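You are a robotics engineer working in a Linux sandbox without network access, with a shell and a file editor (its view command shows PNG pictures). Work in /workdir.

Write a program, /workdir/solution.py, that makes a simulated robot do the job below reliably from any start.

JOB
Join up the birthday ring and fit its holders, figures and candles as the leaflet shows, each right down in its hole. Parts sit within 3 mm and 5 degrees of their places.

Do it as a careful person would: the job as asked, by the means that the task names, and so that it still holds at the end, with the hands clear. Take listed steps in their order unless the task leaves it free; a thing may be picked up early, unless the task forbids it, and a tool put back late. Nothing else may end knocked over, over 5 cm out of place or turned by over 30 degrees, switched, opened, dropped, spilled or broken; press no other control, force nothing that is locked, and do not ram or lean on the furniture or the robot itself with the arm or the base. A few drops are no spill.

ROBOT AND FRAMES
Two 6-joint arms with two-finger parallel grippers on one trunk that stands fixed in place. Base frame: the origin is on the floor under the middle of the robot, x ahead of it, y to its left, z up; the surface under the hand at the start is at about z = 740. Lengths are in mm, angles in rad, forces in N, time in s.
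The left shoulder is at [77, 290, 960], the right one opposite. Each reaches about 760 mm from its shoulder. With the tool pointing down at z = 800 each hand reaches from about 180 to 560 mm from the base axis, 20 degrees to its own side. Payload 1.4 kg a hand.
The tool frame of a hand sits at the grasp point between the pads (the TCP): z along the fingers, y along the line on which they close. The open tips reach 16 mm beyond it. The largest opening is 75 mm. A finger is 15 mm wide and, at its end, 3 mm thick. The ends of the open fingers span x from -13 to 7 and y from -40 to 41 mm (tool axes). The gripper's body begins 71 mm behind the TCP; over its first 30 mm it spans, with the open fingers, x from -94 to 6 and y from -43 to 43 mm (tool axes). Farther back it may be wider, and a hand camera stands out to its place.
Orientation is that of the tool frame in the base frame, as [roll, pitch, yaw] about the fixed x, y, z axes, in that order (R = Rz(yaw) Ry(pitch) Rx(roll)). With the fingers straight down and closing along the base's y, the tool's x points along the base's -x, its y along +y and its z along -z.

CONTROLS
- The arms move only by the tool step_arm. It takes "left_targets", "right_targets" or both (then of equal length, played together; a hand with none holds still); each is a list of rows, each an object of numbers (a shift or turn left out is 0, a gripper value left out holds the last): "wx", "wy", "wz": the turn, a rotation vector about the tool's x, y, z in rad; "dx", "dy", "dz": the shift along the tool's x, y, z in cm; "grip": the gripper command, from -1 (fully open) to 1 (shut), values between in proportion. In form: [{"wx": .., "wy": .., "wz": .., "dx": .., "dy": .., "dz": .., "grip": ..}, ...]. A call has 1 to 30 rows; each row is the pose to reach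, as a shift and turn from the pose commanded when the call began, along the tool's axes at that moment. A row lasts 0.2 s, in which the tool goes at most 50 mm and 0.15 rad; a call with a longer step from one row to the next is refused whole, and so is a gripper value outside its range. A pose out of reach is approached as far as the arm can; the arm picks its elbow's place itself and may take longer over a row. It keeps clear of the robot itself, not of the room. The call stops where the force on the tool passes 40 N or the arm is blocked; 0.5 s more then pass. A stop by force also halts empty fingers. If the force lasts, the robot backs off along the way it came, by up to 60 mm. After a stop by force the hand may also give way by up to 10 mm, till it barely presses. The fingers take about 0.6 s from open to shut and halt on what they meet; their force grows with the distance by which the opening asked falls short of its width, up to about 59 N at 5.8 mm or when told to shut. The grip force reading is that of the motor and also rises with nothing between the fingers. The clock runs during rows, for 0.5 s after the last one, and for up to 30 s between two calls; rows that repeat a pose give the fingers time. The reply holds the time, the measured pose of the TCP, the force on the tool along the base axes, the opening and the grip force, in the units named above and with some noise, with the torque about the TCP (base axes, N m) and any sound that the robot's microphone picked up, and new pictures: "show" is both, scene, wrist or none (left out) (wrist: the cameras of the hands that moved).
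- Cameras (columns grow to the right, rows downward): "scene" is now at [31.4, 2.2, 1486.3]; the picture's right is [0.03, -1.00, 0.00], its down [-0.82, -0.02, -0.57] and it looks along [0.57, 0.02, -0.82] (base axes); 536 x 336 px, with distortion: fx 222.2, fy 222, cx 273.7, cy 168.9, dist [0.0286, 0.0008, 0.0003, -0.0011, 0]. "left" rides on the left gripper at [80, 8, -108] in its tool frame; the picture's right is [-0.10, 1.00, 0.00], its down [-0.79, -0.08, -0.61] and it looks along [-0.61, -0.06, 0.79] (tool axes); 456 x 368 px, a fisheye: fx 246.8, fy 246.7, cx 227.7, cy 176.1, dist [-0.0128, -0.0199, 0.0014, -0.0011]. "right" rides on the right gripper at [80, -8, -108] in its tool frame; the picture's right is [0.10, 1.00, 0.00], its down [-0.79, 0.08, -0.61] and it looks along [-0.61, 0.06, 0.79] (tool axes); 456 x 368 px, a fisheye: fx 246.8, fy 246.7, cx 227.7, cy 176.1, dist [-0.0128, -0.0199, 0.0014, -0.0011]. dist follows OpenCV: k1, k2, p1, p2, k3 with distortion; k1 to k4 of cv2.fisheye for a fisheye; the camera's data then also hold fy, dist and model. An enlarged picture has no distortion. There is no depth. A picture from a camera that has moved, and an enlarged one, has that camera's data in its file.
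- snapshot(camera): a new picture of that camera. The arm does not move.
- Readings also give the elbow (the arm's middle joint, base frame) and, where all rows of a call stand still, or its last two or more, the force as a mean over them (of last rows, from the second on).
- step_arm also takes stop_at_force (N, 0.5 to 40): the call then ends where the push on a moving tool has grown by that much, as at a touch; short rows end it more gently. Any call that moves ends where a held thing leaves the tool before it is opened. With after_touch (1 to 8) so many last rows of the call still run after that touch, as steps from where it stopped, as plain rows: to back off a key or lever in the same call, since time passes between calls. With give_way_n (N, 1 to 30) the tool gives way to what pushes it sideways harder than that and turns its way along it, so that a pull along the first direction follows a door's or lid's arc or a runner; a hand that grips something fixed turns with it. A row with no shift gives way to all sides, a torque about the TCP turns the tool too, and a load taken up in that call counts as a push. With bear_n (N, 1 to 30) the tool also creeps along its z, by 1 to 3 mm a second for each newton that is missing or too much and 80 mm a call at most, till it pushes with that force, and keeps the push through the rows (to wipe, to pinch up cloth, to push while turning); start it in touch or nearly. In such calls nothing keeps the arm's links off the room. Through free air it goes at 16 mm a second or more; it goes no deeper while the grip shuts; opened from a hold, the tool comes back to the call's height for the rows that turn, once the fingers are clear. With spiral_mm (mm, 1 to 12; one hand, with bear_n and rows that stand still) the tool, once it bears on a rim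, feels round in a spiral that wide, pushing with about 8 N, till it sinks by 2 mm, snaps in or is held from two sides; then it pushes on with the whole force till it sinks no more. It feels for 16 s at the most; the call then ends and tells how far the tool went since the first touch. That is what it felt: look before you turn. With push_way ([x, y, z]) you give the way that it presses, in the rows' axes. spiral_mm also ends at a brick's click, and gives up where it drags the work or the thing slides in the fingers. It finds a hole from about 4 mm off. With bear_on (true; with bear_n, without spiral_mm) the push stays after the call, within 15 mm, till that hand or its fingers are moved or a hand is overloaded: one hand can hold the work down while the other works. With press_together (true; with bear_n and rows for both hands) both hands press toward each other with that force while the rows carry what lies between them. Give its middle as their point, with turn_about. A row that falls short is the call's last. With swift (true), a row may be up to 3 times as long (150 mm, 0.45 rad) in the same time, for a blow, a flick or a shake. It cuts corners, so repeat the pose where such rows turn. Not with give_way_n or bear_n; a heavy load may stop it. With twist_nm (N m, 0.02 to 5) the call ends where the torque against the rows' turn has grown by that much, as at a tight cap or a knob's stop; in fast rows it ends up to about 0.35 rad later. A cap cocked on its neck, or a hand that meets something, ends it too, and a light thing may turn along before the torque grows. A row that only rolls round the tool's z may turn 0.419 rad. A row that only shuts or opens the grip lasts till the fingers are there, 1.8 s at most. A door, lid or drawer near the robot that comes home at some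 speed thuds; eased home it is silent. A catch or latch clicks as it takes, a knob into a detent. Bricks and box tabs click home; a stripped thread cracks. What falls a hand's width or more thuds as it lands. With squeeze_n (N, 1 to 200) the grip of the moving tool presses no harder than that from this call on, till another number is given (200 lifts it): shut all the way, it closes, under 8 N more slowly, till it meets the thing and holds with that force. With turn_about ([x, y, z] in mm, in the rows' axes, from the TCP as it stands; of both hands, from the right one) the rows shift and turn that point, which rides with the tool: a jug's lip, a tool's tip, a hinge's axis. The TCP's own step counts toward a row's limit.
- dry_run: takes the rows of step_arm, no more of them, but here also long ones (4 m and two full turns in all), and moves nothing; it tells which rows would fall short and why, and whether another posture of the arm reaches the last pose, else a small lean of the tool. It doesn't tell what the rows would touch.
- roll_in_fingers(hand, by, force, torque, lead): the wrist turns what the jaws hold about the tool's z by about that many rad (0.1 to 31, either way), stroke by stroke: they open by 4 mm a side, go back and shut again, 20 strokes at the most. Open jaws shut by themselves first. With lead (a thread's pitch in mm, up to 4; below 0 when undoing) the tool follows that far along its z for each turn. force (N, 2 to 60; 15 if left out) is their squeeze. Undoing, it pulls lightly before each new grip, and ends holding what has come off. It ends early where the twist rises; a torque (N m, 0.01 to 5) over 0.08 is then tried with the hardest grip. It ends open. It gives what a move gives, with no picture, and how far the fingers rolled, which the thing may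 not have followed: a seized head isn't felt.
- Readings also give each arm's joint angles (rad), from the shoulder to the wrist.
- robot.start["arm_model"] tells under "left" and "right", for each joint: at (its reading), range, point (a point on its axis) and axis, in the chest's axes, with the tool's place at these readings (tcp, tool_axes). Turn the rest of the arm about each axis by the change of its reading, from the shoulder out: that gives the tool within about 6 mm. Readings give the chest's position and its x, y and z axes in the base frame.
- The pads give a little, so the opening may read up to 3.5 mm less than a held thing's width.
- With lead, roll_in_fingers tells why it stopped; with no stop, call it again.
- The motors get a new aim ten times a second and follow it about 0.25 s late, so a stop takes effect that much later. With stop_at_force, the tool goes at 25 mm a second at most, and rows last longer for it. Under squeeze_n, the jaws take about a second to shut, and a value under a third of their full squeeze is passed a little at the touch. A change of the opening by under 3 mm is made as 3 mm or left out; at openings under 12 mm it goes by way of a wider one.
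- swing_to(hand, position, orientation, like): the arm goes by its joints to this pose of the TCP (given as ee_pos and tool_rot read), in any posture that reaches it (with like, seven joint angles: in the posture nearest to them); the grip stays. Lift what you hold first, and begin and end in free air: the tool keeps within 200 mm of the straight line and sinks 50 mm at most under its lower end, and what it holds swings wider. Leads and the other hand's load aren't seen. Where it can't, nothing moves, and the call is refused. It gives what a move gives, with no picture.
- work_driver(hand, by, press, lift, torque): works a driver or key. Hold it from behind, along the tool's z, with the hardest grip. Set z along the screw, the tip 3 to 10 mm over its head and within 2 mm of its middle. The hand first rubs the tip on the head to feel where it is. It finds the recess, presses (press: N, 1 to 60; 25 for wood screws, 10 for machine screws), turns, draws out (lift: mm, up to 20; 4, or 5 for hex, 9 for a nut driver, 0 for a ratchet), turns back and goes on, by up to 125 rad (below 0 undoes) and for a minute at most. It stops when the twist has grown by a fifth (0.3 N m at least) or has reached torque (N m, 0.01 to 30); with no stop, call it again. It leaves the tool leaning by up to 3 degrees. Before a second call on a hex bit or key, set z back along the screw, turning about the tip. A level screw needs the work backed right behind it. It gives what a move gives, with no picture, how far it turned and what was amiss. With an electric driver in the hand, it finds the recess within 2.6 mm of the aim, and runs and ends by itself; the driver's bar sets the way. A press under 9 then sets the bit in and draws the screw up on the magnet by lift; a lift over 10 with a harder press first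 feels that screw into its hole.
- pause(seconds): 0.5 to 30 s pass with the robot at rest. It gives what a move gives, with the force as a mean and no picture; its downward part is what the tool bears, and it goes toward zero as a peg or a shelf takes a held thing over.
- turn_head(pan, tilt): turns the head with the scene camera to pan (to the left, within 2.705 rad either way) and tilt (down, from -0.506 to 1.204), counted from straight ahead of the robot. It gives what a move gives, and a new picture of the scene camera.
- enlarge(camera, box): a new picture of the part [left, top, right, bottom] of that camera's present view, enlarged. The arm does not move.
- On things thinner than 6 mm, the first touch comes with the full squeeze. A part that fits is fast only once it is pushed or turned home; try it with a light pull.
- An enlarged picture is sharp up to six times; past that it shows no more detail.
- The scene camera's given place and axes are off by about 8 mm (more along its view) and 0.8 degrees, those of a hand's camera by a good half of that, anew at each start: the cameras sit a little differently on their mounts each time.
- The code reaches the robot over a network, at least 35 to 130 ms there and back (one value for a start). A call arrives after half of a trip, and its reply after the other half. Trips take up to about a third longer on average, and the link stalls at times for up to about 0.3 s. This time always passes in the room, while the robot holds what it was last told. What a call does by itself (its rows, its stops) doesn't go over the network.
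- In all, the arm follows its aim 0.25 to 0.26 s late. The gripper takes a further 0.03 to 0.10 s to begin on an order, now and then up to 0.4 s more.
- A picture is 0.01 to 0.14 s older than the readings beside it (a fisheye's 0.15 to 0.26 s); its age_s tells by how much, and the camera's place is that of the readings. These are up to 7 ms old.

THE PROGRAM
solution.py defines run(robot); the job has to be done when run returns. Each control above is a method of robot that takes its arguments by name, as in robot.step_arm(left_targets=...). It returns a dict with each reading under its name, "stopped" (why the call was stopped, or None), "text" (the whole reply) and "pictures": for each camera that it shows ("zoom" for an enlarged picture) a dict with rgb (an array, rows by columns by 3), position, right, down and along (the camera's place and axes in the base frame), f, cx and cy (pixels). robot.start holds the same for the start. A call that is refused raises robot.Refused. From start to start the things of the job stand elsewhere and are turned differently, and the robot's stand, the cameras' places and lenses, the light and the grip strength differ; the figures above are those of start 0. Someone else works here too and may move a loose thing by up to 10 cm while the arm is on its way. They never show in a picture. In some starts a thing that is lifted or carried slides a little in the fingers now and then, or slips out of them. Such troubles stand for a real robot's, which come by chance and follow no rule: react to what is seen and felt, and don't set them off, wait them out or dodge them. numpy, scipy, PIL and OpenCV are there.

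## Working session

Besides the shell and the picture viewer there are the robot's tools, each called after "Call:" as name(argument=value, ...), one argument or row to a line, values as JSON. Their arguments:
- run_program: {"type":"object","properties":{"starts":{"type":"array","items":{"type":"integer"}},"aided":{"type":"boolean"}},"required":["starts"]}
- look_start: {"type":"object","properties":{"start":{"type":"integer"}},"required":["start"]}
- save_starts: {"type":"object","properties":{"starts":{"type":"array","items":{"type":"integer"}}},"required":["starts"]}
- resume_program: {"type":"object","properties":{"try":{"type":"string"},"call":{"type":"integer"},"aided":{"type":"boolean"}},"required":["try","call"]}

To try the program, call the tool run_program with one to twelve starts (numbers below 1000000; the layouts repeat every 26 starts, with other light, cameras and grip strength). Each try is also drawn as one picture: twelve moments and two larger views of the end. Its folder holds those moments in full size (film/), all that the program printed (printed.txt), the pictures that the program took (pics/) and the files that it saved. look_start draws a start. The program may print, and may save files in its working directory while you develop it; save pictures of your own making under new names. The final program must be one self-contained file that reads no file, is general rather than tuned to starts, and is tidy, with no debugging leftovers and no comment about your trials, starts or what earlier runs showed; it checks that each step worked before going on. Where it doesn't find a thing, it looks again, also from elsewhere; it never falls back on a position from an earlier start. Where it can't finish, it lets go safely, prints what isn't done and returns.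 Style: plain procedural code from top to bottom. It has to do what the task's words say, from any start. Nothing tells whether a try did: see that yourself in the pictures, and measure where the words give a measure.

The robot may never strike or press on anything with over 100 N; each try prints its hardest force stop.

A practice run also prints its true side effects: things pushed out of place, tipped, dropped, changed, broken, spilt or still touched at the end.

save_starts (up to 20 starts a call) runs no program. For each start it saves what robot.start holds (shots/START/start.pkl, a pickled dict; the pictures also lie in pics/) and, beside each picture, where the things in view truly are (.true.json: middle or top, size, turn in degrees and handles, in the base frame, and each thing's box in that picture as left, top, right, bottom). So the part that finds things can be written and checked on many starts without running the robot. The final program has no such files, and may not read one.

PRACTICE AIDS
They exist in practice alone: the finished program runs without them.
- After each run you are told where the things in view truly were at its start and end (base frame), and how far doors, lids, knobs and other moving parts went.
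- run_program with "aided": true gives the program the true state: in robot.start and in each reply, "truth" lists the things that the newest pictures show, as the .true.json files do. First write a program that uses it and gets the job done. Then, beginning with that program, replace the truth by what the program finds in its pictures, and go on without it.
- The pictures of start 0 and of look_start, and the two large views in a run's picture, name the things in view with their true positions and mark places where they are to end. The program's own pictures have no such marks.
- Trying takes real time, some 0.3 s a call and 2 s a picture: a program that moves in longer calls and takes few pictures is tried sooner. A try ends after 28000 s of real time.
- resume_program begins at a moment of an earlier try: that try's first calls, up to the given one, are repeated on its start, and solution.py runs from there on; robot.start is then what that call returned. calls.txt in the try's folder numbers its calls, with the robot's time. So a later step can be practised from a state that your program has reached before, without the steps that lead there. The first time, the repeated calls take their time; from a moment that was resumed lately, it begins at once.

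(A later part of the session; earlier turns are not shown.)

```bash
cd /workdir; cat src/p3_arms.py src/p4_plan.py
```

```text
# ---------------------------------------------------------------- the arms
# Joint angles are in degrees. An arm's "fit" holds what its readings leave out: six joint offsets,
# the sag of four joints for each N m, and the shift of the shoulder. Its "drift" is the rest of the
# error near the place where its camera last looked.

SIDES = {"left": 1, "right": -1}
JOINT_AXES = "zyyyxz"
LINKS = np.array([(20, 0, 0), (0, 0, 264), (-60, 0, 245), (0, 0, 74), (0, 0, 0), (44, 0, 166.25)])
JOINT_LIMITS = np.array([(-140, -88, 22, -87.5, -87.5, -117.5), (140, 118, 174.5, 87.5, 87.5, 117.5)])
USUAL_FIT = np.array([0, -0.8, 0, 0, 0, 0, 0.1, 0.2, 0.4, 0.6, 0, 0, 0])
FIT_SPREAD = np.array([1.5, 2.5, 2.5, 2.5, 2, 2, 0.15, 0.2, 0.7, 1.0, 10, 10, 4])
JOINT_PLAY = spread(0.3, 0.3, 1.5, 1.0)


def shoulder(hand):
    return np.array([60.0, 300.0 * SIDES[hand], 960.0])


def joint_frames(hand, angles):
    """A frame at each joint, and last the tool's."""
    poses = [shift(*shoulder(hand))]
    for axis, angle, link in zip(JOINT_AXES, angles, LINKS):
        poses.append(poses[-1] @ turn(axis, angle) @ shift(*link))
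    return poses


def joint_angles(hand, tools):
    """The angles that reach one or many tool poses; out of reach, the elbow is straight."""
    rotation = tools[..., :3, :3]
    wrist = tools[..., :3, 3] - rotation @ LINKS[5] - shoulder(hand)
    swing = np.arctan2(wrist[..., 1], wrist[..., 0])
    c, s = np.cos(swing)[..., None], np.sin(swing)[..., None]
    ahead, aside = c * rotation[..., 0, :] + s * rotation[..., 1, :], c * rotation[..., 1, :] - s * rotation[..., 0, :]
    pitch = np.arctan2(ahead[..., 2], rotation[..., 2, 2]) % (2 * np.pi)
    out = np.hypot(wrist[..., 0], wrist[..., 1]) - LINKS[0, 0] - LINKS[3, 2] * np.sin(pitch)
    up = wrist[..., 2] - LINKS[3, 2] * np.cos(pitch)
    upper, lower = LINKS[1, 2], np.linalg.norm(LINKS[2])
    cosine = np.clip((out ** 2 + up ** 2 - upper ** 2 - lower ** 2) / (2 * upper * lower), -1, 1)
    lift = np.arctan2(out, up) - np.arctan2(lower * np.sqrt(1 - cosine ** 2), upper + lower * cosine)
    elbow = np.arccos(cosine) - np.arctan2(LINKS[2, 0], LINKS[2, 2])
    return np.degrees(np.stack([swing, lift, elbow, pitch - lift - elbow, -np.arcsin(np.clip(aside[..., 2], -1, 1)),
                                np.arctan2(aside[..., 0], aside[..., 1])], -1))


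def bending(hand, angles, fit):
    """How far the joints truly stand from their readings."""
    poses = joint_frames(hand, angles)
    at = [pose[:3, 3] for pose in poses]
    masses = np.array([1.3, 1.0, 0.45, 1.0])
    centres = np.array([(at[1] + at[2]) / 2, (at[2] + at[3]) / 2, at[4], apply(poses[6], (-44, 0, -100))])
    torques = []
    for joint in range(1, 5):
        lever = masses[joint - 1:] @ (centres[joint - 1:] - at[joint]) * 9.81e-3
        axis = poses[joint][:3, "xyz".index(JOINT_AXES[joint])]
        torques.append(lever[0] * axis[1] - lever[1] * axis[0])
    return fit[:6] + np.r_[0, fit[6:10] * torques, 0]


def fitted_tool(hand, angles, fit):
    return shift(*fit[10:]) @ joint_frames(hand, angles + bending(hand, angles, fit))[-1]


def tool_at(hand, angles):
    """Where the tool truly is at these readings."""
    return state[hand]["drift"] @ fitted_tool(hand, angles, state[hand]["fit"])


def angles_for(hand, tool):
    """The readings at which the tool truly is at that pose, or as near as the joints allow."""
    fit = state[hand]["fit"]
    angles = true = joint_angles(hand, shift(*-fit[10:]) @ inverse(state[hand]["drift"]) @ tool)
    for _ in range(3):
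        angles = true - bending(hand, angles, fit)
    overstretch = max(JOINT_LIMITS[0, 2] - angles[2], 0)
    return np.clip(angles + overstretch * np.array([0, -0.5, 1, -0.5, 0, 0]), *JOINT_LIMITS)


def read_tool(hand):
    reply = state["reply"]
    return frame(Rotation.from_euler("xyz", reply[hand + "_tool_rot"]).as_matrix(), reply[hand + "_ee_pos"])


def true_tool(hand):
    return tool_at(hand, joint_angles(hand, read_tool(hand)))


def opening_of(hand):
    return state["reply"][hand + "_width"]


def pointing(heading, tilt):
    """The tool pointing down, tipped by tilt towards heading, its camera behind."""
    return turn("z", heading) @ turn("y", 180 - tilt)


def raised(pose, height):
    return shift(0, 0, height) @ pose


# ---------------------------------------------------------------- planning
# A hold is a dict: "grip" (the tool's pose in the part's frame), "width" (what the fingers close on),
# "opening" (before and after) and "cost". Lower costs are better; what can't be done costs inf.

# For each turned part: height of the grip, how far the fingertips go past it, width there, cost.
GRIP_PLACES = {"holder": [(22.5, 5.2, 18.4, 0), (5, 4, 15.2, 6)],
               "toadstool": [(40.5, 9, 39, 0)],
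               "fir": [(38.5, 6.5, 30, 0), (54.5, 6.5, 22, 1.5)],
               "pear": [(27, 8, 37, 0)],
               "candle": [(58, 14, 12, 0), (40, 12, 12, 1.5), (45, 3.5, 12, 3), (65, 3.5, 12, 4), (28, 3.5, 12, 5)]}
# How much wider the fingers open, and at what cost. Over a holder they stay inside its flange's rim.
GRIP_ROOMS = {"holder": [(9, 0)]}
CAMERA_PLACE = (80, 0, -108)


def make_holds(kind):
    if kind in PIECES:
        places = [(turn("z", angle) @ shift(RING_RADIUS, 0, 12) @ turn("z", way), 7, 47, (angle / 30) ** 2)
                  for angle in range(-45, 46, 15) for way in (-90, 90)]
        tilts = range(-30, 46, 5)
    else:
        places = [(shift(0, 0, height), *rest) for height, *rest in GRIP_PLACES[kind]]
        tilts = [*range(-65, 66, 5), *range(-180, -70, 15), *range(75, 180, 15)]
    holds = []
    for place, depth, width, cost in places:
        for tilt in tilts:
            slant = np.radians(np.clip(np.degrees(np.arcsin(np.sin(np.radians(tilt)))), -45, 45))
            pad = 3.5 * np.sin(slant), 0, 15.7 - (depth - 5 * abs(np.sin(slant))) / np.cos(slant)
            grip = place @ pointing(0, tilt) @ inverse(shift(*pad))
            if distance(kind, np.eye(4), apply(grip, finger_skin(width))).min() > -1:
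                holds += [{"grip": grip, "width": width, "opening": min(width + room, 75), "cost": cost + tight}
                          for room, tight in GRIP_ROOMS.get(kind, [(24, 0), (14, 1.5)])
                          if distance(kind, np.eye(4), apply(grip, np.vstack([finger_skin(width + room), BODY_SKIN]))).min() > 1.5]
    return holds


HOLDS = {kind: make_holds(kind) for kind in (*PIECES, *PROFILES)}


def spun(pose, side):
    """A turned part's pose, spun about its axis so that its y is nearest to side."""
    x = unit(np.cross(side, pose[:3, 2]))
    return frame(np.c_[x, np.cross(pose[:3, 2], x), pose[:3, 2]], pose[:3, 3])


def stances(kind, pose):
    """The poses that mean the same for this part and let the fingers close level."""
    if kind in PIECES:
        return pose[None]
    if 15 < lean(pose) < 165:
        return np.array([spun(pose, np.cross((0, 0, way), pose[:3, 2])) for way in (-1, 1)])
    return np.array([spun(pose, turn("z", heading)[:3, 1]) for heading in range(0, 360, 12)])


def tilt_of(tools):
    return np.degrees(np.arctan2(-tools[..., 2, 0], -tools[..., 2, 2]))


def clear_of_trunk(tools):
    camera, back = tools @ (87, 0, -118, 1), tools @ (-94, 0, -85, 1)
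    return (camera[..., 0] > np.where(camera[..., 2] < 890, 197, 150)) & (back[..., 0] > 227)


def strain(hand, tools):
    """The cost of tool poses for the joints and the camera's angle of view, and for being like one that failed."""
    fit = state[hand]["fit"]
    cost = 0
    for height, weight in ((45, 0.3), (0, 1.0)):
        angles = joint_angles(hand, shift(*-fit[10:]) @ raised(tools, height)) - bending(hand, (0, 35, 100, 25, 0, 0), fit)
        room = np.minimum(angles - JOINT_LIMITS[0], JOINT_LIMITS[1] - angles).min(-1)
        room = np.minimum(room, (angles[..., 2] - 29) / 2)
        cost = cost + weight * np.where(room > 2.5, (np.maximum(18 - room, 0) / 9) ** 2, np.inf)
    tilt = tilt_of(tools)
    cost = cost + ((tilt - 8) / 28) ** 2 + (angles[..., 4] / 50) ** 2 + (angles[..., 5] / 110) ** 2
    for failed in state["failed tools"]:
        cost = cost + 3 * (np.abs((tools - failed) / (0.25, 0.25, 0.25, 50)).max((-1, -2)) < 1)
    return np.where((np.abs(tilt) < 70) & clear_of_trunk(tools), cost, np.inf)


def awkwardness(kind, grip):
    """The cost of fitting a short part with the hand tipped far, where it sees and presses badly."""
    tilt = tilt_of(grip)
    return (max(abs(tilt - 3) - 30, 0) / 3) ** 2 if kind in PROFILES and kind != "candle" else 0


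def room_gap(points):
    """Distance of points from the table, the board, the leaflet and the bench on the right."""
    local = on_board(points)[0]
    depth, length = state["board size"] / 2
    low, high = state["leaflet"]
    leaflet = np.maximum(0.87 * (depth + 20 - local[:, 0]) + 0.5 * local[:, 2],
                         np.maximum(low - local[:, 1], local[:, 1] - high))
    bench = np.maximum(local[:, 1] + length + 205, local[:, 2] - 230)
    return np.min([ground_gap(points), leaflet, bench], axis=0)


def clearance(tool, opening, things):
    """The gripper's distance from all else; its body counts as 5 mm larger than it is."""
    fingers = finger_skin(opening)
    points = apply(tool, np.vstack([fingers, BODY_SKIN]))
    extra = np.clip(-np.r_[fingers[:, 2], BODY_SKIN[:, 2]] / 12, 0, 5)
    gap = (room_gap(points) - extra).min()
    return gap if gap < 0 else min(gap, (thing_gap(points, things) - extra).min())


def crowding(kind, pose, tool, opening, others):
    """The cost of what stands near the gripper, or between its camera and the part."""
    gap = clearance(tool, opening, others)
    if gap > 1.5:
        gap = min(gap, clearance(raised(tool, 20), opening, others))
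    if gap <= 1.5:
        return np.inf
    spots = apply(pose, SHAPES[kind]["skin"][::len(SHAPES[kind]["skin"]) // 12])
    seen = unhidden(spots + (0, 0, 12), apply(raised(tool, 15), CAMERA_PLACE), others).mean()
    return (max(8 - gap, 0) / 3.5) ** 2 + 8 * (1 - seen) ** 2


def best_tool(hand, kind, poses, hold, others, limit=np.inf):
    """The cheapest way to have the part in that hold at one of the poses. Gives cost, tool pose, part pose."""
    tools = poses @ hold["grip"]
    costs = strain(hand, tools)
    best = limit, None, None
    for i in np.argsort(costs):
        if costs[i] >= best[0] - 0.2:
            break
        cost = costs[i] + crowding(kind, poses[i], tools[i], hold["opening"], others)
        if cost < best[0]:
            best = cost, tools[i], poses[i]
    return best if best[1] is not None else (np.inf, None, None)


def others_than(*things):
    return [other for other in state["things"] if not any(other is thing for thing in things)]


def plan_move(thing, goals, others, rest=False, limit=np.inf):
    """The cheapest hand and hold that take a thing to one of the goals (seats, or else resting places), or None."""
    kind, holds = thing["kind"], HOLDS[thing["kind"]]
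    grips = np.array([hold["grip"] for hold in holds])
    starts, ends = stances(kind, thing["pose"]), np.vstack([stances(kind, goal) for goal in goals])
    options = []
    for hand in SIDES:
        pick, put = (strain(hand, poses[:, None] @ grips).min(0) for poses in (starts, ends))
        for i, hold in enumerate(holds):
            extra = hold["cost"] + 0.5 * (hand != state["busy hand"]) + (0 if rest else awkwardness(kind, hold["grip"]))
            options.append((pick[i] + put[i] + extra, put[i], extra, hand, hold))
    plan = None
    for hope, least_put, extra, hand, hold in sorted(options, key=lambda option: option[0]):
        if hope >= limit - 0.3:
            break
        pick, tool, _ = best_tool(hand, kind, starts, hold, others, limit - extra - least_put)
        if tool is not None:
            put, _, goal = best_tool(hand, kind, ends, hold, others, limit - extra - pick)
            if goal is not None:
                limit = pick + put + extra
                plan = {"cost": limit, "thing": thing, "hand": hand, "hold": hold, "tool": tool, "goal": goal,
                        "rest": rest}
    return plan


def ring_room(pose):
    """Points that cover the ring whose blue piece has that pose."""
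    return apply(pose, np.vstack([np.c_[arc((0, 0), radius, 0, 355, 72), np.full(72, 8)] for radius in (66, 90, 113)]))


def ring_fits(pose, things, margin):
    points = ring_room(pose)
    return on_board(points)[1].max() < 8 - margin and thing_gap(points, things).min() > 3 + margin


def blue_goals(blue):
    """Poses for the blue piece that leave room for the ring, nearest to the board's free middle first."""
    small = [thing for thing in others_than(blue) if thing["kind"] not in PIECES]
    racks = [thing for thing in small if thing["kind"] in RACKS]
    yaw = bearing(state["board"][:3, 0])
    grid = sorted(((x, y) for x in range(-30, 31, 15) for y in range(-100, 201, 15)), key=lambda at: np.hypot(at[0] + 15, at[1]))
    for things in (small, racks):
        poses = [shift(*apply(state["board"], (x, y, 0))) @ turn("z", yaw + angle) for x, y in grid for angle in (0, -30, 30)]
        poses = [pose for pose in poses if ring_fits(pose, things, 20) and not in_the_way("blue", pose, others_than(blue))]
        if poses:
            return poses[:9]
    return []


def in_the_way(kind, goal, things):
    """Those of the things that are loose and lie where a part is to go."""
    return [thing for thing in things if thing["kind"] not in RACKS and thing is not state["held"]
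            and distance(kind, goal, skin_of(thing)).min() < 6 and not is_done(thing)]


def resting_places(thing, tilts):
    """Free places on the board outside the ring; for each a list of poses in which the thing can lie there."""
    kind, others = thing["kind"], others_than(thing)
    depth, length = state["board size"] / 2
    points = apply(state["board"], [(x, y, 8) for x in np.arange(30 - depth, depth - 29, 20)
                                    for y in np.arange(30 - length, length - 29, 20)])
    ring = np.vstack([ring_room(blue["pose"]) for blue in of_kind("blue", others)] + [np.zeros((1, 3))])
    ring_gap = np.linalg.norm(points[:, None] - ring, axis=2).min(1)
    free = np.min([thing_gap(points, others), ring_gap, 10 - on_board(points)[1]], axis=0)
    wish = (380, 440) if kind in PIECES else (340, 20)
    costs = np.linalg.norm(points[:, :2] - wish, axis=1) / 100 + np.maximum(45 - free, 0) / 6
    places, taken = [], []
    for point in points[np.argsort(costs)]:
        if len(places) < 6 and all(np.linalg.norm(point - other) > 45 for other in taken):
            poses = [resting_pose(kind, (*point[:2], BOARD_Z), tilt, yaw) for tilt in tilts
                     for yaw in ([0] if kind in PROFILES and tilt % 180 == 0 else range(0, 360, 30))]
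            poses = [pose for pose in poses if on_board(middle(kind, pose))[1] < -SHAPES[kind]["reach"] / 2
                     and thing_gap(apply(pose, SHAPES[kind]["skin"]), others).min() > 15
                     and distance(kind, pose, ring).min() > 15]
            if poses:
                taken.append(point)
                places.append(poses)
    return places


def plan_detour(thing, goals):
    """A move to a resting place from which the thing reaches a goal, or at least lies more upright."""
    kind, others = thing["kind"], others_than(thing)
    tilts = RESTING_TILTS.get(kind, [0])
    for tilt in tilts:
        plans = []
        for poses in resting_places(thing, [tilt]):
            for pose in poses:
                first = plan_move(thing, [pose], others, rest=True)
                second = first and (plan_move({"kind": kind, "pose": pose}, goals, others) if goals else {"cost": 0})
                if second or (first and tilt < lean(thing["pose"]) - 20):
                    plans.append(dict(first, cost=first["cost"] + (second["cost"] if second else 50) + 3))
            if any(plan["cost"] < 15 for plan in plans):
                break
        if plans:
            return min(plans, key=lambda plan: plan["cost"])
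    return None


def chord_error(orange, blue):
    """How much too long the gap is that the pink piece has to span."""
    knob, socket = (apply(turn("z", end), (RING_RADIUS, 10.45, 0)) for end in (60, -60))
    return np.linalg.norm(apply(orange, knob) - apply(blue, socket)) - np.linalg.norm(knob - socket)


def is_done(thing):
    """Whether a part is where the leaflet wants it."""
    kind, pose = thing["kind"], thing["pose"]
    if thing is state["held"] or kind in RACKS or thing.get("amiss"):
        return False
    if kind == "blue":
        racks = [rack for rack in state["things"] if rack["kind"] in RACKS]
        return lies_flat(kind, pose) and (any(map(is_seated, of_kind("orange"))) or ring_fits(pose, racks, 0))
    if kind not in PIECES:
        return is_seated(thing)
    if not is_seated(thing) or not is_done(of_kind("blue")[0]):
        return False
    blue = of_kind("blue")[0]["pose"]
    joint = joint_errors(pose, seats(kind)[0], (-60,) if kind == "orange" else (60,))
    closed = kind == "pink" or abs(chord_error(pose, blue)) < 1.8 or any(is_done(pink) for pink in of_kind("pink"))
    return np.linalg.norm(joint) < 5 and closed


def open_seats(kind):
    """The empty seats for a kind, those that are hardest to reach first."""
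    filled = [thing["pose"] for thing in of_kind(kind) if is_done(thing)]
    empty = [seat for seat in seats(kind) if not any(sits_at(kind, pose, seat) for pose in filled)]
    return sorted(empty, key=lambda seat: -np.linalg.norm(seat[:2, 3] - (60, -150)))


def missing_steps():
    """The kinds that are not all in place, in the leaflet's order."""
    return [kind for kind in (*PIECES, "holder", *FIGURE_OF.values(), "candle")
            if sum(is_done(thing) for thing in of_kind(kind)) < COUNTS[kind]]


def plan_step(kind):
    """The next move that brings a part of this kind to its place, or None."""
    loose = [thing for thing in of_kind(kind) if not is_done(thing)]
    if not loose:
        return None
    targets = [blue_goals(loose[0])] if kind == "blue" else [[seat] for seat in open_seats(kind)]
    for goals in filter(None, targets):
        obstacles = in_the_way(kind, goals[0], state["things"])
        strangers = [other for other in obstacles if other["kind"] != kind]
        if strangers:
            return plan_detour(strangers[0], [])
        plan, choice = None, obstacles or loose
        for thing in choice:
            plan = plan_move(thing, goals, others_than(thing), limit=plan["cost"] if plan else np.inf) or plan
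        if plan is None or plan["cost"] > (12 if kind in FIGURE_OF.values() else 20):
            detours = [plan_detour(thing, goals) for thing in choice]
            plan = min(filter(None, [plan, *detours]), key=lambda plan: plan["cost"], default=None)
        if plan:
            return plan
    return None
```

```bash
cd /workdir; cat src/p5_robot.py
```

```text
# ---------------------------------------------------------------- moving
# A step that goes wrong raises RuntimeError; the main loop then takes stock and goes on from there.

PARKING = {"left": (88, -3, 93, 80, 0, 0), "right": (-42, -3, 93, 80, 0, 0)}
# A tremble of about the joints' dead band, in degrees, lets them settle free of their friction.
TREMBLE = np.array([0.2, 0.5, -0.4, 0.4, 0.3, 0.3])
# The joints that move the tool sideways have play; to keep a sideways aim, they are left still.
TREMBLE_IN_PLANE = TREMBLE * (0, 1, 1, 1, 0, 0)


def call(name, **arguments):
    reply = getattr(state["robot"], name)(**arguments)
    if "left_ee_pos" in reply:
        state["reply"] = reply
    return reply


def commanded(hand):
    """The joint readings that the present command aims at."""
    return joint_angles(hand, state[hand]["command"]) + state[hand]["lag"]


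def play(hand, path):
    """Takes the arm through a list of joint angles, one row each."""
    arm = state[hand]
    for first in range(0, len(path), 30):
        poses = [joint_frames(hand, angles)[-1] for angles in path[first:first + 30]]
        steps = [between(np.eye(4), inverse(arm["command"]) @ pose) * (1, 1, 1, 0.1, 0.1, 0.1) for pose in poses]
        rows = [dict(zip(("wx", "wy", "wz", "dx", "dy", "dz"), step.tolist())) for step in steps]
        stopped = call("step_arm", **{hand + "_targets": rows})["stopped"]
        arm["command"] = read_tool(hand) if stopped else poses[-1]
        if stopped:
            raise RuntimeError(f"the {hand} arm was stopped: {stopped}")


def gap_between(hand, a, b):
    """The turn (degrees) and the shift of the tool between two sets of joint angles."""
    step = between(joint_frames(hand, a)[-1], joint_frames(hand, b)[-1])
    return np.degrees(np.linalg.norm(step[:3])), np.linalg.norm(step[3:])


def settle(hand, path, gain, tremble=TREMBLE):
    """Plays a path, trembles at its end, and learns by gain how far the arm rests from its command."""
    arm = state[hand]
    sizes = np.r_[np.full(len(path) - 1, 1.6), np.linspace(1.7, 0.4, 12), 0]
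    rows = np.vstack([path, [path[-1]] * 12]) - arm["lag"]
    play(hand, rows + np.outer(sizes * (-1) ** np.arange(len(rows)), tremble))
    reached = joint_angles(hand, read_tool(hand))
    if gain and gap_between(hand, reached, path[-1])[1] > 20:
        raise RuntimeError(f"the {hand} arm fell short")
    arm["lag"] = np.clip(arm["lag"] + gain * (reached - path[-1]), -1.5, 1.5)


def ease(hand, tool, pace=6.0, gain=0.3, tremble=TREMBLE):
    """A short, exact move, at pace mm a row. The gain is 0 where it may end in touch."""
    start, end = commanded(hand), angles_for(hand, tool)
    angle, length = gap_between(hand, start, end)
    settle(hand, np.linspace(start, end, int(max(length / pace, angle / 2)) + 2)[1:], gain, tremble)


def smooth_leg(hand, marks):
    """Rows along a line of joint angles that start and end gently."""
    gaps = np.array([gap_between(hand, a, b) for a, b in zip(marks, marks[1:])])
    times = np.r_[0, np.cumsum((gaps / (5.2, 36)).max(1) + 1e-6)]
    count = int(times[-1] + 2.5)
    speeds = np.minimum(1, np.minimum(np.arange(count) + 0.5, count - np.arange(count) - 0.5) / 1.5)
    moments = np.cumsum(speeds) / speeds.sum() * times[-1]
    return list(np.array([np.interp(moments, times, joint) for joint in np.transpose(marks)]).T)


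def free_passage(hand, angles):
    """Whether the gripper and what it holds are well clear of all else at these angles."""
    tool, held = tool_at(hand, angles), state["held"] if hand == state["busy hand"] else None
    others = others_than(held)
    if held is not None:
        skin = apply(tool @ held["in hand"], SHAPES[held["kind"]]["skin"])
        if min(room_gap(skin).min(), thing_gap(skin, others).min()) < 14:
            return False
    return clearance(tool, opening_of(hand), others) > 14


def column(hand, tool, top):
    """Joint angles from a tool pose straight up to the height top."""
    rise = max(top - tool[2, 3], 0)
    return [angles_for(hand, raised(tool, height)) for height in np.linspace(0, rise, int(rise / 20) + 2)]


def travel(hand, tool):
    """Up, across as low as is safe, and down to a tool pose in free air."""
    arm = state[hand]
    arm["drift"] = np.eye(4)
    start = tool_at(hand, commanded(hand))
    for top in np.arange(min(start[2, 3], tool[2, 3]), 1060, 15):
        up, down = column(hand, start, top), column(hand, tool, top)[::-1]
        angle, length = gap_between(hand, up[-1], down[0])
        across = np.linspace(up[-1], down[0], int(max(length / 14, angle / 5, np.ptp([up[-1], down[0]], axis=0).max() / 6)) + 2)
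        if all(free_passage(hand, angles) for angles in across[np.argsort(np.arange(len(across)) % 4)]):
            break
    path = [row for leg in (up, across, down) if np.ptp(leg, axis=0).max() > 0.05 for row in smooth_leg(hand, leg)]
    play(hand, [angles - arm["lag"] for angles in path])
    settle(hand, [down[-1]], 0.8 if state["held"] is not None else 0.5)


def park(hand):
    """Lifts the hand and takes it out of the head camera's view and of the other arm's way."""
    arm, pose = state[hand], joint_frames(hand, PARKING[hand])[-1]
    arm["drift"], arm["lag"] = np.eye(4), np.zeros(6)
    if np.linalg.norm(read_tool(hand)[:3, 3] - pose[:3, 3]) < 30:
        return
    start = tool_at(hand, commanded(hand))
    if start[2, 3] < 940:
        play(hand, smooth_leg(hand, column(hand, start, 990)))
    marks = np.linspace(commanded(hand), PARKING[hand], 20)
    play(hand, smooth_leg(hand, marks))
    call("swing_to", hand=hand, position=pose[:3, 3].tolist(),
         orientation=Rotation.from_matrix(pose[:3, :3]).as_euler("xyz").tolist())
    arm["command"] = pose


def open_to(hand, opening):
    if abs(opening_of(hand) - opening) > 3:
        call("step_arm", **{hand + "_targets": [{"grip": float(np.clip(1 - opening / 37.5, -1, 1))}]})


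# ---------------------------------------------------------------- looking

HEAD_AIM = {"pan": 0.3, "tilt": 1.0}
WORK_AREA = (150, -420), (720, 820)
# The outer edge of a finger on the camera's side, as (y from the pad, z).
FINGER_EDGE = np.array([(0, 15.7), (2.2, 15.7), (3.2, 14.5), (7.6, -11), (20.4, -42)])


def as_view(picture):
    axes = Rotation.from_matrix(np.transpose([picture["right"], picture["down"], picture["along"]]))
    return {"image": cv2.GaussianBlur(np.asarray(picture["rgb"], np.float32), (0, 0), 0.7), "f": picture["f"],
            "centre": np.array([picture["cx"], picture["cy"]]), "pose": frame(axes.as_matrix(), picture["position"])}


def enlarged(camera, low, high):
    return as_view(call("enlarge", camera=camera, box=np.r_[low, high].astype(int).tolist())["pictures"]["zoom"])


def head_view():
    """A sharp picture of the work area, joined from enlarged ones."""
    whole = as_view(call("turn_head", **HEAD_AIM)["pictures"]["scene"])
    (near, right), (far, left) = WORK_AREA
    pixels = project(whole, [(x, y, BOARD_Z) for x in np.linspace(near, far, 20) for y in np.linspace(right, left, 40)])
    size = np.array(whole["image"].shape[1::-1])
    pixels = np.clip(pixels, 1, size - 2)
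    tile = np.array([116, 73])
    views = [enlarged("scene", pixels.min(0), pixels.max(0))]
    for top in np.arange(pixels[:, 1].min(), pixels[:, 1].max() - 20, tile[1] - 6):
        band = pixels[(pixels[:, 1] > top + 8) & (pixels[:, 1] < top + tile[1] - 8), 0]
        count = int(np.ceil((np.ptp(band) - 20) / (tile[0] - 6)))
        for centre in (band.min() + band.max()) / 2 + (np.arange(count) - (count - 1) / 2) * (tile[0] - 6):
            low = np.clip((centre - tile[0] / 2, top), 0, size - tile)
            views.append(enlarged("scene", low, low + tile))
    return mosaic(views)


def survey():
    """Parks the arms and maps all things anew with the head camera."""
    for hand in sorted(SIDES, key=lambda hand: hand != state["busy hand"]):
        park(hand)
    view = head_view()
    expected = state["things"]
    if "head" not in state:
        if not find_board(view):
            raise RuntimeError("the board is not in sight")
        best = [(kind, *result) for kind in PIECES for result in search(view, kind, [0], [])[:1]]
        expected = [sighted(view, kind, pose) for kind, score, pose in best if score > 0.75]
        state["head"] = head_correction(view, expected)
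        find_board(dict(view, pose=state["head"] @ view["pose"]))
        for piece in expected:
            piece["pose"] = shifted_to_level(state["head"] @ view["pose"], state["head"] @ piece["pose"])
    view["pose"] = state["head"] @ view["pose"]
    state["things"], state["map is fresh"] = take_stock(view, expected), True


def shifted_to_level(camera, pose):
    eye, point = camera[:3, 3], apply(pose, (74, 0, 0))
    return shift(*(eye - point) * (BOARD_Z - point[2]) / (eye[2] - point[2])) @ pose


def hand_view(hand, points=None):
    """A picture of the hand's camera, enlarged to the points, or else a wide one."""
    arm = state[hand]
    lens = arm["lens"]
    low, high = lens["centre"] - 150, lens["centre"] + 150
    if points is not None:
        local = apply(inverse(true_tool(hand) @ arm["mount"]), points)
        radius = np.hypot(local[:, 0], local[:, 1]) + 1e-6
        offsets = lens["f"] * local[:, :2] * (np.arctan2(radius, local[:, 2]) / radius)[:, None]
        offsets = offsets[np.linalg.norm(offsets, axis=1) < 205]
        if len(offsets):
            centre = lens["centre"] + (offsets.min(0) + offsets.max(0)) / 2
            half = np.maximum(np.ptp(offsets, axis=0) / 2 + 8, 38)
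            low, high = centre - half, centre + half
    view = enlarged(hand, np.maximum(low, 0), np.minimum(high, lens["image"].shape[1::-1]))
    view["angles"] = joint_angles(hand, read_tool(hand))
    aim_view(hand, view)
    return view


def aim_view(hand, view):
    tool = tool_at(hand, view["angles"])
    view["pose"], view["gripper"] = tool @ state[hand]["mount"], (tool, opening_of(hand))


def fit_mount(hand, view):
    """Finds from the open fingers in a view where the camera truly sits on the gripper."""
    arm = state[hand]
    line, way = along_loop(FINGER_EDGE, 0.7)
    count = int(np.linalg.norm(np.diff(FINGER_EDGE, axis=0), axis=1).sum() / 0.7)
    line, way = line[:count] + (opening_of(hand) / 2, 0), way[:count]
    to_camera = inverse(arm["given mount"])
    points = apply(to_camera, np.vstack([np.c_[np.full(count, 6.5), line * (side, 1)] for side in (-1, 1)]))
    ways = np.vstack([np.c_[np.zeros(count), way * (side, 1)] for side in (-1, 1)]) @ to_camera[:3, :3].T
    plain = dict(view, pose=np.eye(4))
    fits = []
    for _, offset in best_shifts(plain, *edge_pixels(plain, np.eye(4), points, ways), view["f"] / 10, 4):
        start = shift(*offset * points[:, 2].mean() / view["f"], 0)
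        fits.append(fit_edges(plain, start, points, ways, np.eye(4), spread(0.5, 0.5, 5, 5), (10, 8, 6, 4, 3, 2, 2)))
    pose, _, found = max(fits, key=lambda fit: fit[2])
    if found > arm["mount found"]:
        arm["mount"], arm["mount found"] = arm["given mount"] @ inverse(pose), found
        aim_view(hand, view)


def locate(hand, view, thing, reach=8.0):
    """Measures a thing in a hand's view, and shares the surprise between its pose and the arm's errors.

    The thing stays on the level on which it rests, and the parts that are already joined move as one.
    """
    arm, kind, pose = state[hand], thing["kind"], thing["pose"]
    fitted = fitted_tool(hand, view["angles"], arm["fit"])
    slopes = np.transpose([between(pose, fitted_tool(hand, view["angles"], arm["fit"] + step) @ inverse(fitted) @ pose)
                           for step in 0.01 * np.eye(len(USUAL_FIT))]) / 0.01
    arm_error = slopes @ arm["fit error"] @ slopes.T + JOINT_PLAY
    error = arm_error + thing["error"]
    reach += min(2.5 * np.sqrt(np.diag(error)[3:].max()), 65)
    seen, information, match = measure(view, kind, pose, 4 * error, others_than(thing), reach)
    if match < GOOD_MATCH + 0.15 * (reach > 30):
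        return False
    seen = spun(seen, pose[:3, 1]) if kind in PROFILES else seen
    miss = between(seen, pose)
    weight = information @ np.linalg.inv(np.eye(6) + error @ information)
    trust = min(1.0, (15 / max(miss @ weight @ miss, 1e-9)) ** 2)
    found = nudge(seen, trust * arm_error @ weight @ miss)
    if lies_flat(kind, pose):
        found = laid_flat(kind, found)
    elif is_done(thing):
        found = shift(*(found - pose)[:2, 3], 0) @ pose
    else:
        found = stood_up(kind, found) if stands(kind, pose) else found
        found = raised(found, LEVELS[np.abs(LEVELS - lowest(kind, pose)).argmin()] - lowest(kind, found))
    change = found @ inverse(pose)
    for joined in [other for other in state["things"] if is_done(other)] if is_done(thing) else [thing]:
        joined["pose"] = change @ joined["pose"]
    tool = thing["pose"] @ inverse(seen) @ view["gripper"][0]
    if np.allclose(arm["drift"], np.eye(4)):
        gain = trust * arm["fit error"] @ slopes.T @ weight
        arm["fit"] = arm["fit"] + gain @ miss
        arm["fit error"] = arm["fit error"] - gain @ slopes @ arm["fit error"]
    arm["drift"] = tool @ inverse(fitted_tool(hand, view["angles"], arm["fit"]))
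    aim_view(hand, view)
    return True


def relocate(view, thing, error, reach):
    """Measures a thing in a view whose pose is taken as true."""
    pose, _, found = measure(view, thing["kind"], thing["pose"], error, others_than(thing), reach)
    if found >= GOOD_MATCH:
        thing["pose"] = pose
    return found >= GOOD_MATCH


def lookout(hand, point, swerve=0.0, tilts=range(-20, 41, 10)):
    """A tool pose high above the things, from which the camera sees the point; None if there is none."""
    heading = bearing(point - shoulder(hand)) + swerve
    tools = np.array([shift(*point) @ pointing(heading, tilt) @ shift(90, 0, -110) for tilt in tilts])
    tools[:, 2, 3] = np.maximum(tools[:, 2, 3], 900)
    costs = strain(hand, tools)
    return tools[costs.argmin()] if np.isfinite(costs.min()) else None


def calibrate(hand):
    """Learns the arm's errors from a few wide views of things that the head camera has placed."""
    arm = state[hand]
    arm.update({"fit": USUAL_FIT, "fit error": np.diag(FIT_SPREAD ** 2)})
    open_to(hand, 75)
    sightings = 0
    unique = [thing for kind in (*FIGURE_OF.values(), *PIECES) for thing in of_kind(kind)]
    figures = [thing for thing in unique if thing["kind"] in PROFILES] or unique
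    centre = np.median([middle(thing["kind"], thing["pose"]) for thing in figures], axis=0)
    spots = [(centre, 0), (apply(state["board"], (0, 0, 20)), 25 * SIDES[hand]), (centre - (110, 0, 20), -25 * SIDES[hand])]
    for tool in (lookout(hand, point, swerve) for point, swerve in spots[::(-1) ** len(state["failed tools"])]):
        if tool is not None:
            travel(hand, tool)
            view = hand_view(hand)
            fit_mount(hand, view)
            for thing in unique + of_kind("holder") + of_kind("candle")[::2]:
                known = sightings >= 2 or COUNTS[thing["kind"]] == 1
                if known and in_picture(view, project(view, middle(thing["kind"], thing["pose"])), 25):
                    arm["drift"] = np.eye(4)
                    aim_view(hand, view)
                    sightings += locate(hand, view, thing, 4)
    if sightings < 5 or arm["mount found"] < GOOD_MATCH:
        raise RuntimeError(f"the {hand} hand's camera could not be calibrated")
    arm["ready"] = True
```

```bash
cd /workdir; cat src/p6_job.py
```

```text
# ---------------------------------------------------------------- picking and placing

# Where a part is aimed, beside its hole, after each time that it has come down on the rim.
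RETRY_SHIFTS = [(0, 0), (0, 0), (0, 0), (-1, 0), (1, 0), (0, 1), (0, -1), (-2, 0), (2, 0)]
# Grip forces in N: light for the wax and the thin brass, firm for the wooden parts.
SQUEEZES = {**dict.fromkeys(COUNTS, 42), "holder": 20, "candle": 20}
# The program gives up after so many rounds without one more part in place.
PATIENCE = 14


def take_turn(hand):
    """Gives the table to one arm."""
    if hand != state["busy hand"]:
        park(state["busy hand"])
        state["busy hand"] = hand
    if not state[hand]["ready"]:
        calibrate(hand)


def surround(things, margin):
    """Points that span the things, and a margin around them."""
    skin = np.vstack([skin_of(thing)[::3] for thing in things])
    return np.vstack([skin + margin * way for way in (*np.eye(3)[:2], *-np.eye(3)[:2])])


def tool_for(kind, pose, grip, near):
    """The tool pose that has a part at that pose in that grip, turned like the tool pose near."""
    return (spun(pose, (near @ inverse(grip))[:3, 1]) if kind in PROFILES else pose) @ grip


def headroom(thing, tool):
    """How far the tool has to rise till its fingertips are above the thing."""
    return max(skin_of(thing)[:, 2].max() - tool[2, 3] + 16, 10) + 12


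def seek(hand, point, kind):
    """Looks from above for a part near the point that is not on the map. Tells whether one was found."""
    tool = lookout(hand, point)
    if tool is None:
        return False
    take_turn(hand)
    travel(hand, tool)
    open_to(hand, 75)
    view, things = hand_view(hand), state["things"]
    seated = [confirm(view, kind, seat, things) for seat in open_seats(kind)]
    loose = [sighted(view, kind, pose) for _, pose in search(view, kind, RESTING_TILTS.get(kind, [0]), things)]
    for thing in filter(None, seated + loose):
        if is_new(kind, thing["pose"], things):
            things.append(dict(thing, error=thing["error"] + spread(0, 2, 3, 1)))
            return True
    return False


def pick(plan):
    """Takes a part and lifts it. If it lies otherwise than was planned for, only the map is mended."""
    hand, thing, hold, tool = plan["hand"], plan["thing"], plan["hold"], plan["tool"]
    kind = thing["kind"]
    open_to(hand, hold["opening"])
    travel(hand, raised(tool, headroom(thing, tool)))
    for attempt in range(5):
        if not locate(hand, hand_view(hand, surround([thing], 8 if attempt else 16)), thing, 4 if attempt else 8):
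            state["things"] = others_than(thing)
            state["failed tools"].append(tool)
            if not seek(hand, middle(kind, thing["pose"]), kind):
                raise RuntimeError(f"the {kind} is not where it was")
            return
        planned, tool = tool, tool_for(kind, thing["pose"], hold["grip"], tool)
        if np.linalg.norm(tool[:3, 3] - planned[:3, 3]) > 10 or clearance(tool, hold["opening"], others_than(thing)) < 0:
            state["failed tools"].append(planned)
            return
        if np.linalg.norm(true_tool(hand)[:3, 3] - tool[:3, 3]) < 1.2 + 0.3 * attempt:
            break
        ease(hand, tool, 10)
    in_hand = inverse(true_tool(hand)) @ thing["pose"]
    call("step_arm", squeeze_n=SQUEEZES[kind], **{hand + "_targets": [{"grip": 1}]})
    if not -4.5 < opening_of(hand) - hold["width"] < 3:
        open_to(hand, hold["opening"])
        raise RuntimeError(f"the fingers did not close well on the {kind}")
    thing.update({"in hand": spun(in_hand, (0, 1, 0)) if kind in PROFILES else in_hand, "hold": hold,
                  "taken at": tool})
    state["held"], state["map is fresh"] = thing, False
    ease(hand, raised(tool, 24), 5, 0.7)
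    check_grip(hand)


def check_grip(hand):
    if opening_of(hand) < 5:
        kind, state["held"] = state["held"]["kind"], None
        raise RuntimeError(f"the {kind} slipped out of the fingers")


def see_held(hand, view):
    """Measures how the held part sits in the fingers, if it shows there."""
    thing, tool = state["held"], view["gripper"][0]
    check_grip(hand)
    for error, reach in ((spread(4, 4, 3, 3), 6), (spread(15, 15, 8, 8), 18)):
        thing["pose"] = tool @ thing["in hand"]
        if relocate(view, thing, error, reach):
            thing["in hand"] = inverse(tool) @ thing["pose"]
            return True
    return False


def hosts_of(kind, goal):
    """The things that take a part at its goal: ring pieces, and for a candle then its holder."""
    if kind in PIECES:
        return [piece for name in PIECES[:PIECES.index(kind)] for piece in of_kind(name)]
    groups = [[piece for name in PIECES for piece in of_kind(name)]] + [of_kind("holder")] * (kind == "candle")
    return [min(group, key=lambda host: np.linalg.norm(middle(host["kind"], host["pose"]) - goal[:3, 3])) for group in groups]


def exact_goal(kind, goal):
    """The seat nearest to goal; for the last piece, the pose that suits both of its joints."""
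    seat = min(seats(kind), key=lambda seat: np.linalg.norm(seat[:3, 3] - goal[:3, 3]), default=None)
    if seat is None or np.linalg.norm(seat[:3, 3] - goal[:3, 3]) > 25:
        raise RuntimeError(f"the place for the {kind} has moved")
    if kind == "pink":
        socket, knob = (apply(turn("z", end), (RING_RADIUS, 10.45, 0)) for end in (-60, 60))
        ends = np.array([apply(of_kind("orange")[0]["pose"], knob), apply(seat, knob)])
        seat = seat @ turn("z", bearing(seat[:3, :3].T @ (ends[1] - ends[0])) - bearing(knob - socket))
        seat = shift(*ends.mean(0) - apply(seat, (socket + knob) / 2)) @ seat
    return seat


def look_at_work(hand, thing, hosts):
    """Measures the things that take a part, and gives a view of the part itself."""
    pieces = [host for host in hosts if host["kind"] in PIECES]
    for piece in pieces:
        view = hand_view(hand, skin_of(piece))
        if not (locate(hand, view, piece, 5) if piece is pieces[0] else relocate(view, piece, spread(0.3, 1, 1.5, 0.4), 4)):
            raise RuntimeError(f"the {piece['kind']} piece is not where it was")
    thing["pose"] = true_tool(hand) @ thing["in hand"] if thing is state["held"] else thing["pose"]
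    holders = of_kind("holder", hosts)
    view = hand_view(hand, surround([thing, *holders], 8))
    if not all(relocate(view, holder, spread(1, 1, 1.2, 0.3), 4) for holder in holders):
        raise RuntimeError("the holder is not where it was")
    return view


def offset_from(kind, pose, goal):
    """How far a part's pegs or joints lie beside their goal, and above it."""
    if kind in PIECES:
        errors = joint_errors(pose, goal) @ goal[:3, :3]
        return np.linalg.norm(errors[:, :2], axis=1).max(), errors[:, 2].max()
    error = apply(inverse(goal), pose[:3, 3])
    return np.hypot(error[0], error[1]), error[2]


def aimed_tool(hand):
    return tool_at(hand, commanded(hand))


def held_tool(hand, goal):
    """The tool pose that brings the held part to goal. A turned part may keep a slight lean."""
    thing = state["held"]
    kind, pose = thing["kind"], aimed_tool(hand) @ thing["in hand"]
    step = between(pose, spun(goal, pose[:3, 1]) if kind in PROFILES else goal)
    angle = np.degrees(np.linalg.norm(step[:3]))
    shares = [1] if kind in PIECES else [0] if angle < 2 else [share for share in (1, 0.5, 0) if (1 - share) * angle < 6]
    for share in shares:
        tool = nudge(pose, np.r_[share * step[:3], step[3:]]) @ inverse(thing["in hand"])
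        shortfall = np.linalg.norm(between(tool, tool_at(hand, angles_for(hand, tool))) * (60, 60, 60, 1, 1, 1))
        if shortfall < 1.5 and clearance(tool, opening_of(hand), others_than(thing)) > -3:
            return tool
    raise RuntimeError(f"the {kind} can't be brought there as it is held")


def depth_error(view, goal, excess):
    """How far off along the line of sight a part is seen, if it looks so much higher than it is."""
    ray = unit(goal[:3, 3] - view["pose"][:3, 3])
    return ray * np.clip(excess / ray[2], -3, 3)


def insert(hand, goal):
    """Steers the held part over its seat by sight and lowers it, till it is right down.

    The aim is the height over the seat at which the part was last sent. When the part stops on the rim
    its true height is known, and that corrects the camera's sense of distance.
    """
    thing = state["held"]
    kind = thing["kind"]
    hosts, depth = hosts_of(kind, goal), DEPTHS[kind]
    aim, blocks, hovers, presses, bias = np.inf, 0, 0, 0, np.zeros(3)
    while blocks < len(RETRY_SHIFTS) and hovers < 8 and presses < 5:
        view = look_at_work(hand, thing, hosts)
        if not see_held(hand, view):
            raise RuntimeError(f"the {kind} does not show in the fingers")
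        goal = exact_goal(kind, goal)
        beside, above = offset_from(kind, thing["pose"], shift(*bias + (*RETRY_SHIFTS[blocks], 0)) @ goal)
        if aim > depth:
            lined_up = aim < np.inf and beside < (0.5 if kind in PIECES else 0.8) + 0.2 * hovers
            aim, hovers = (depth - 6, 0) if lined_up else (depth + 4, hovers + 1)
        elif above > depth - (3 if aim > 0 else 5):
            bias = bias + (0.7 * depth_error(view, goal, above - depth + 0.3) if kind in PROFILES else 0)
            aim, blocks, presses = depth + 4, blocks + 1, 0
        else:
            down = above < (1 if aim > 0 else 2.5)
            if down and (kind != "orange" or abs(chord_error(thing["pose"], hosts[0]["pose"])) < 0.4 + 0.15 * presses):
                return goal
            aim, presses = -1.5 - 1.5 * presses * (not down), presses + 1
        target = shift(*bias + (*RETRY_SHIFTS[blocks % len(RETRY_SHIFTS)], aim)) @ goal
        if aim > depth:
            ease(hand, held_tool(hand, target))
        elif aim > 0:
            ease(hand, held_tool(hand, target), 2, 0, TREMBLE_IN_PLANE)
        elif kind in PIECES:
            ease(hand, held_tool(hand, raised(goal, aim)), 3, 0)
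        else:
            ease(hand, raised(aimed_tool(hand), (target - aimed_tool(hand) @ thing["in hand"])[2, 3]), 3, 0)
    raise RuntimeError(f"the {kind} did not go into its place")


def set_down(hand, goal):
    """Lowers the held part until the board bears it."""
    for height in (12, 5):
        see_held(hand, look_at_work(hand, state["held"], []))
        ease(hand, held_tool(hand, raised(goal, height)), 5)
    lower_to_touch(hand)


def lower_to_touch(hand):
    """Lowers the hand in small steps till it no longer follows."""
    thing, tool = state["held"], true_tool(hand)
    for _ in range(12):
        skin = apply(tool @ thing["in hand"], SHAPES[thing["kind"]]["skin"])
        tool = raised(tool, -max(min(ground_gap(skin).min(), thing_gap(skin, others_than(thing)).min()) + 1, 3))
        ease(hand, tool, 5, 0)
        if true_tool(hand)[2, 3] > tool[2, 3] + 3:
            return


def let_go(hand):
    """Takes the load off, opens the fingers and lifts them clear."""
    thing = state["held"]
    tool = true_tool(hand)
    thing["pose"] = tool @ thing["in hand"]
    state[hand]["lag"] = np.zeros(6)
    play(hand, [angles_for(hand, tool)])
    open_to(hand, thing["hold"]["opening"])
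    state["held"] = None
    ease(hand, raised(tool, headroom(thing, tool)), 8)


def place(plan):
    """Takes the held part to its goal, lets go, and checks that it stays there."""
    hand, thing, goal = plan["hand"], plan["thing"], plan["goal"]
    kind = thing["kind"]
    resting = kind == "blue" or plan["rest"]
    tool = tool_for(kind, goal, inverse(thing["in hand"]), goal @ plan["hold"]["grip"])
    travel(hand, raised(tool, 16 + (0 if resting else DEPTHS[kind])))
    if resting:
        set_down(hand, goal)
    else:
        goal = insert(hand, goal)
    let_go(hand)
    view = look_at_work(hand, thing, [] if resting else hosts_of(kind, goal))
    if not relocate(view, thing, spread(3, 3, 2, 2), 6):
        raise RuntimeError(f"the {kind} did not stay where it was put")
    thing.update(sighted(view, kind, thing["pose"]), tries=0, amiss=False)
    if resting:
        thing["pose"] = raised(thing["pose"], BOARD_Z - lowest(kind, thing["pose"]))
    elif offset_from(kind, thing["pose"], exact_goal(kind, goal))[1] > (2.8 if kind in PIECES else 4):
        thing["amiss"] = True
    elif kind in PROFILES:
        centre_in_seat(thing)
    state["failed tools"] = [] if is_done(thing) else state["failed tools"] + [true_tool(hand)] * (not resting)


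def put_back(hand):
    """Lowers the held part where it was taken from."""
    travel(hand, raised(state["held"]["taken at"], 24))
    lower_to_touch(hand)
    let_go(hand)


def plan_held(due):
    """Where the part in the fingers goes next: to its seat if its kind is due, else to a resting place."""
    hand, thing = state["busy hand"], state["held"]
    kind, others = thing["kind"], others_than(thing)
    hold = dict(thing["hold"], grip=inverse(thing["in hand"]))
    targets = []
    if kind == due and thing.get("tries", 0) < 1 and awkwardness(kind, hold["grip"]) < 20:
        targets = [(goals, False) for goals in ([blue_goals(thing)] if kind == "blue" else [[seat] for seat in open_seats(kind)])
                   if goals and not in_the_way(kind, goals[0], state["things"])]
    targets += [(poses, True) for tilt in RESTING_TILTS.get(kind, [0]) for poses in resting_places(thing, [tilt])]
    thing["tries"] = thing.get("tries", 0) + 1
    for goals, rest in targets:
        goal = best_tool(hand, kind, np.vstack([stances(kind, goal) for goal in goals]), hold, others)[2]
        if goal is not None:
            return {"thing": thing, "hand": hand, "hold": hold, "goal": goal, "rest": rest}
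    return None


def look_around(kind):
    """Seeks a part with the hands' cameras: in its seats, over the board and beside it. Tells whether one was found."""
    length = state["board size"][1] / 2
    points = [middle(kind, seat) for seat in open_seats(kind)]
    points += list(apply(state["board"], [(x, y, 0) for y in np.linspace(-length - 80, length, 6) for x in (-90, 60)]))
    return any(seek("left" if point[1] > -80 else "right", point, kind) for point in points)


def empty_hand():
    """After a failed step: tries the part in the fingers once more, or else sets it down."""
    hand = state["busy hand"]
    call("pause", seconds=1)
    check_grip(hand)
    plan = plan_held(missing_steps()[0])
    if plan is None:
        put_back(hand)
    else:
        place(plan)


def work():
    """Moves parts, in the leaflet's order, as long as that goes well."""
    failures = len(state["failed tools"])
    for _ in range(40):
        missing = missing_steps()
        if not missing or len(state["failed tools"]) > failures + 2:
            return
        plan = plan_step(missing[0])
        if plan is not None:
            take_turn(plan["hand"])
            pick(plan)
            if state["held"] is not None:
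                place(plan)
        elif len(of_kind(missing[0])) == COUNTS[missing[0]]:
            raise RuntimeError(f"there is no way to move the {missing[0]}")
        elif not look_around(missing[0]):
            raise RuntimeError(f"a {missing[0]} can't be found")


def withdraw():
    """Leaves nothing in the fingers, and the hands clear."""
    hand = state["busy hand"]
    for _ in range(3):
        try:
            if state["held"] is not None:
                put_back(hand)
            park(hand)
            return
        except (RuntimeError, state["robot"].Refused) as trouble:
            print(f"While withdrawing: {trouble}")


def set_up(robot):
    state.clear()
    state.update({"robot": robot, "reply": robot.start, "things": [], "held": None, "busy hand": "left",
                  "failed tools": []})
    for hand in SIDES:
        lens = as_view(call("snapshot", camera=hand)["pictures"][hand])
        mount = inverse(read_tool(hand)) @ lens["pose"]
        state[hand] = {"fit": USUAL_FIT, "drift": np.eye(4), "lag": np.zeros(6), "command": read_tool(hand),
                       "lens": lens, "given mount": mount, "mount": mount, "mount found": 0.0, "ready": False}


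def run(robot):
    set_up(robot)
    most_done, vain_rounds = 0, 0
    while vain_rounds < PATIENCE:
        try:
            if state["held"] is not None:
                empty_hand()
            survey()
            work()
            if state["map is fresh"] and not missing_steps():
                break
        except (RuntimeError, robot.Refused) as trouble:
            print(f"Trying again: {trouble}")
            state["failed tools"].append(true_tool(state["busy hand"]))
        done = sum(is_done(thing) for thing in state["things"])
        most_done, vain_rounds = max(done, most_done), 0 if done > most_done else vain_rounds + 1
    withdraw()
    missing = missing_steps()
    print("Not done: " + ", ".join(missing) if missing else "The ring is complete.")
```

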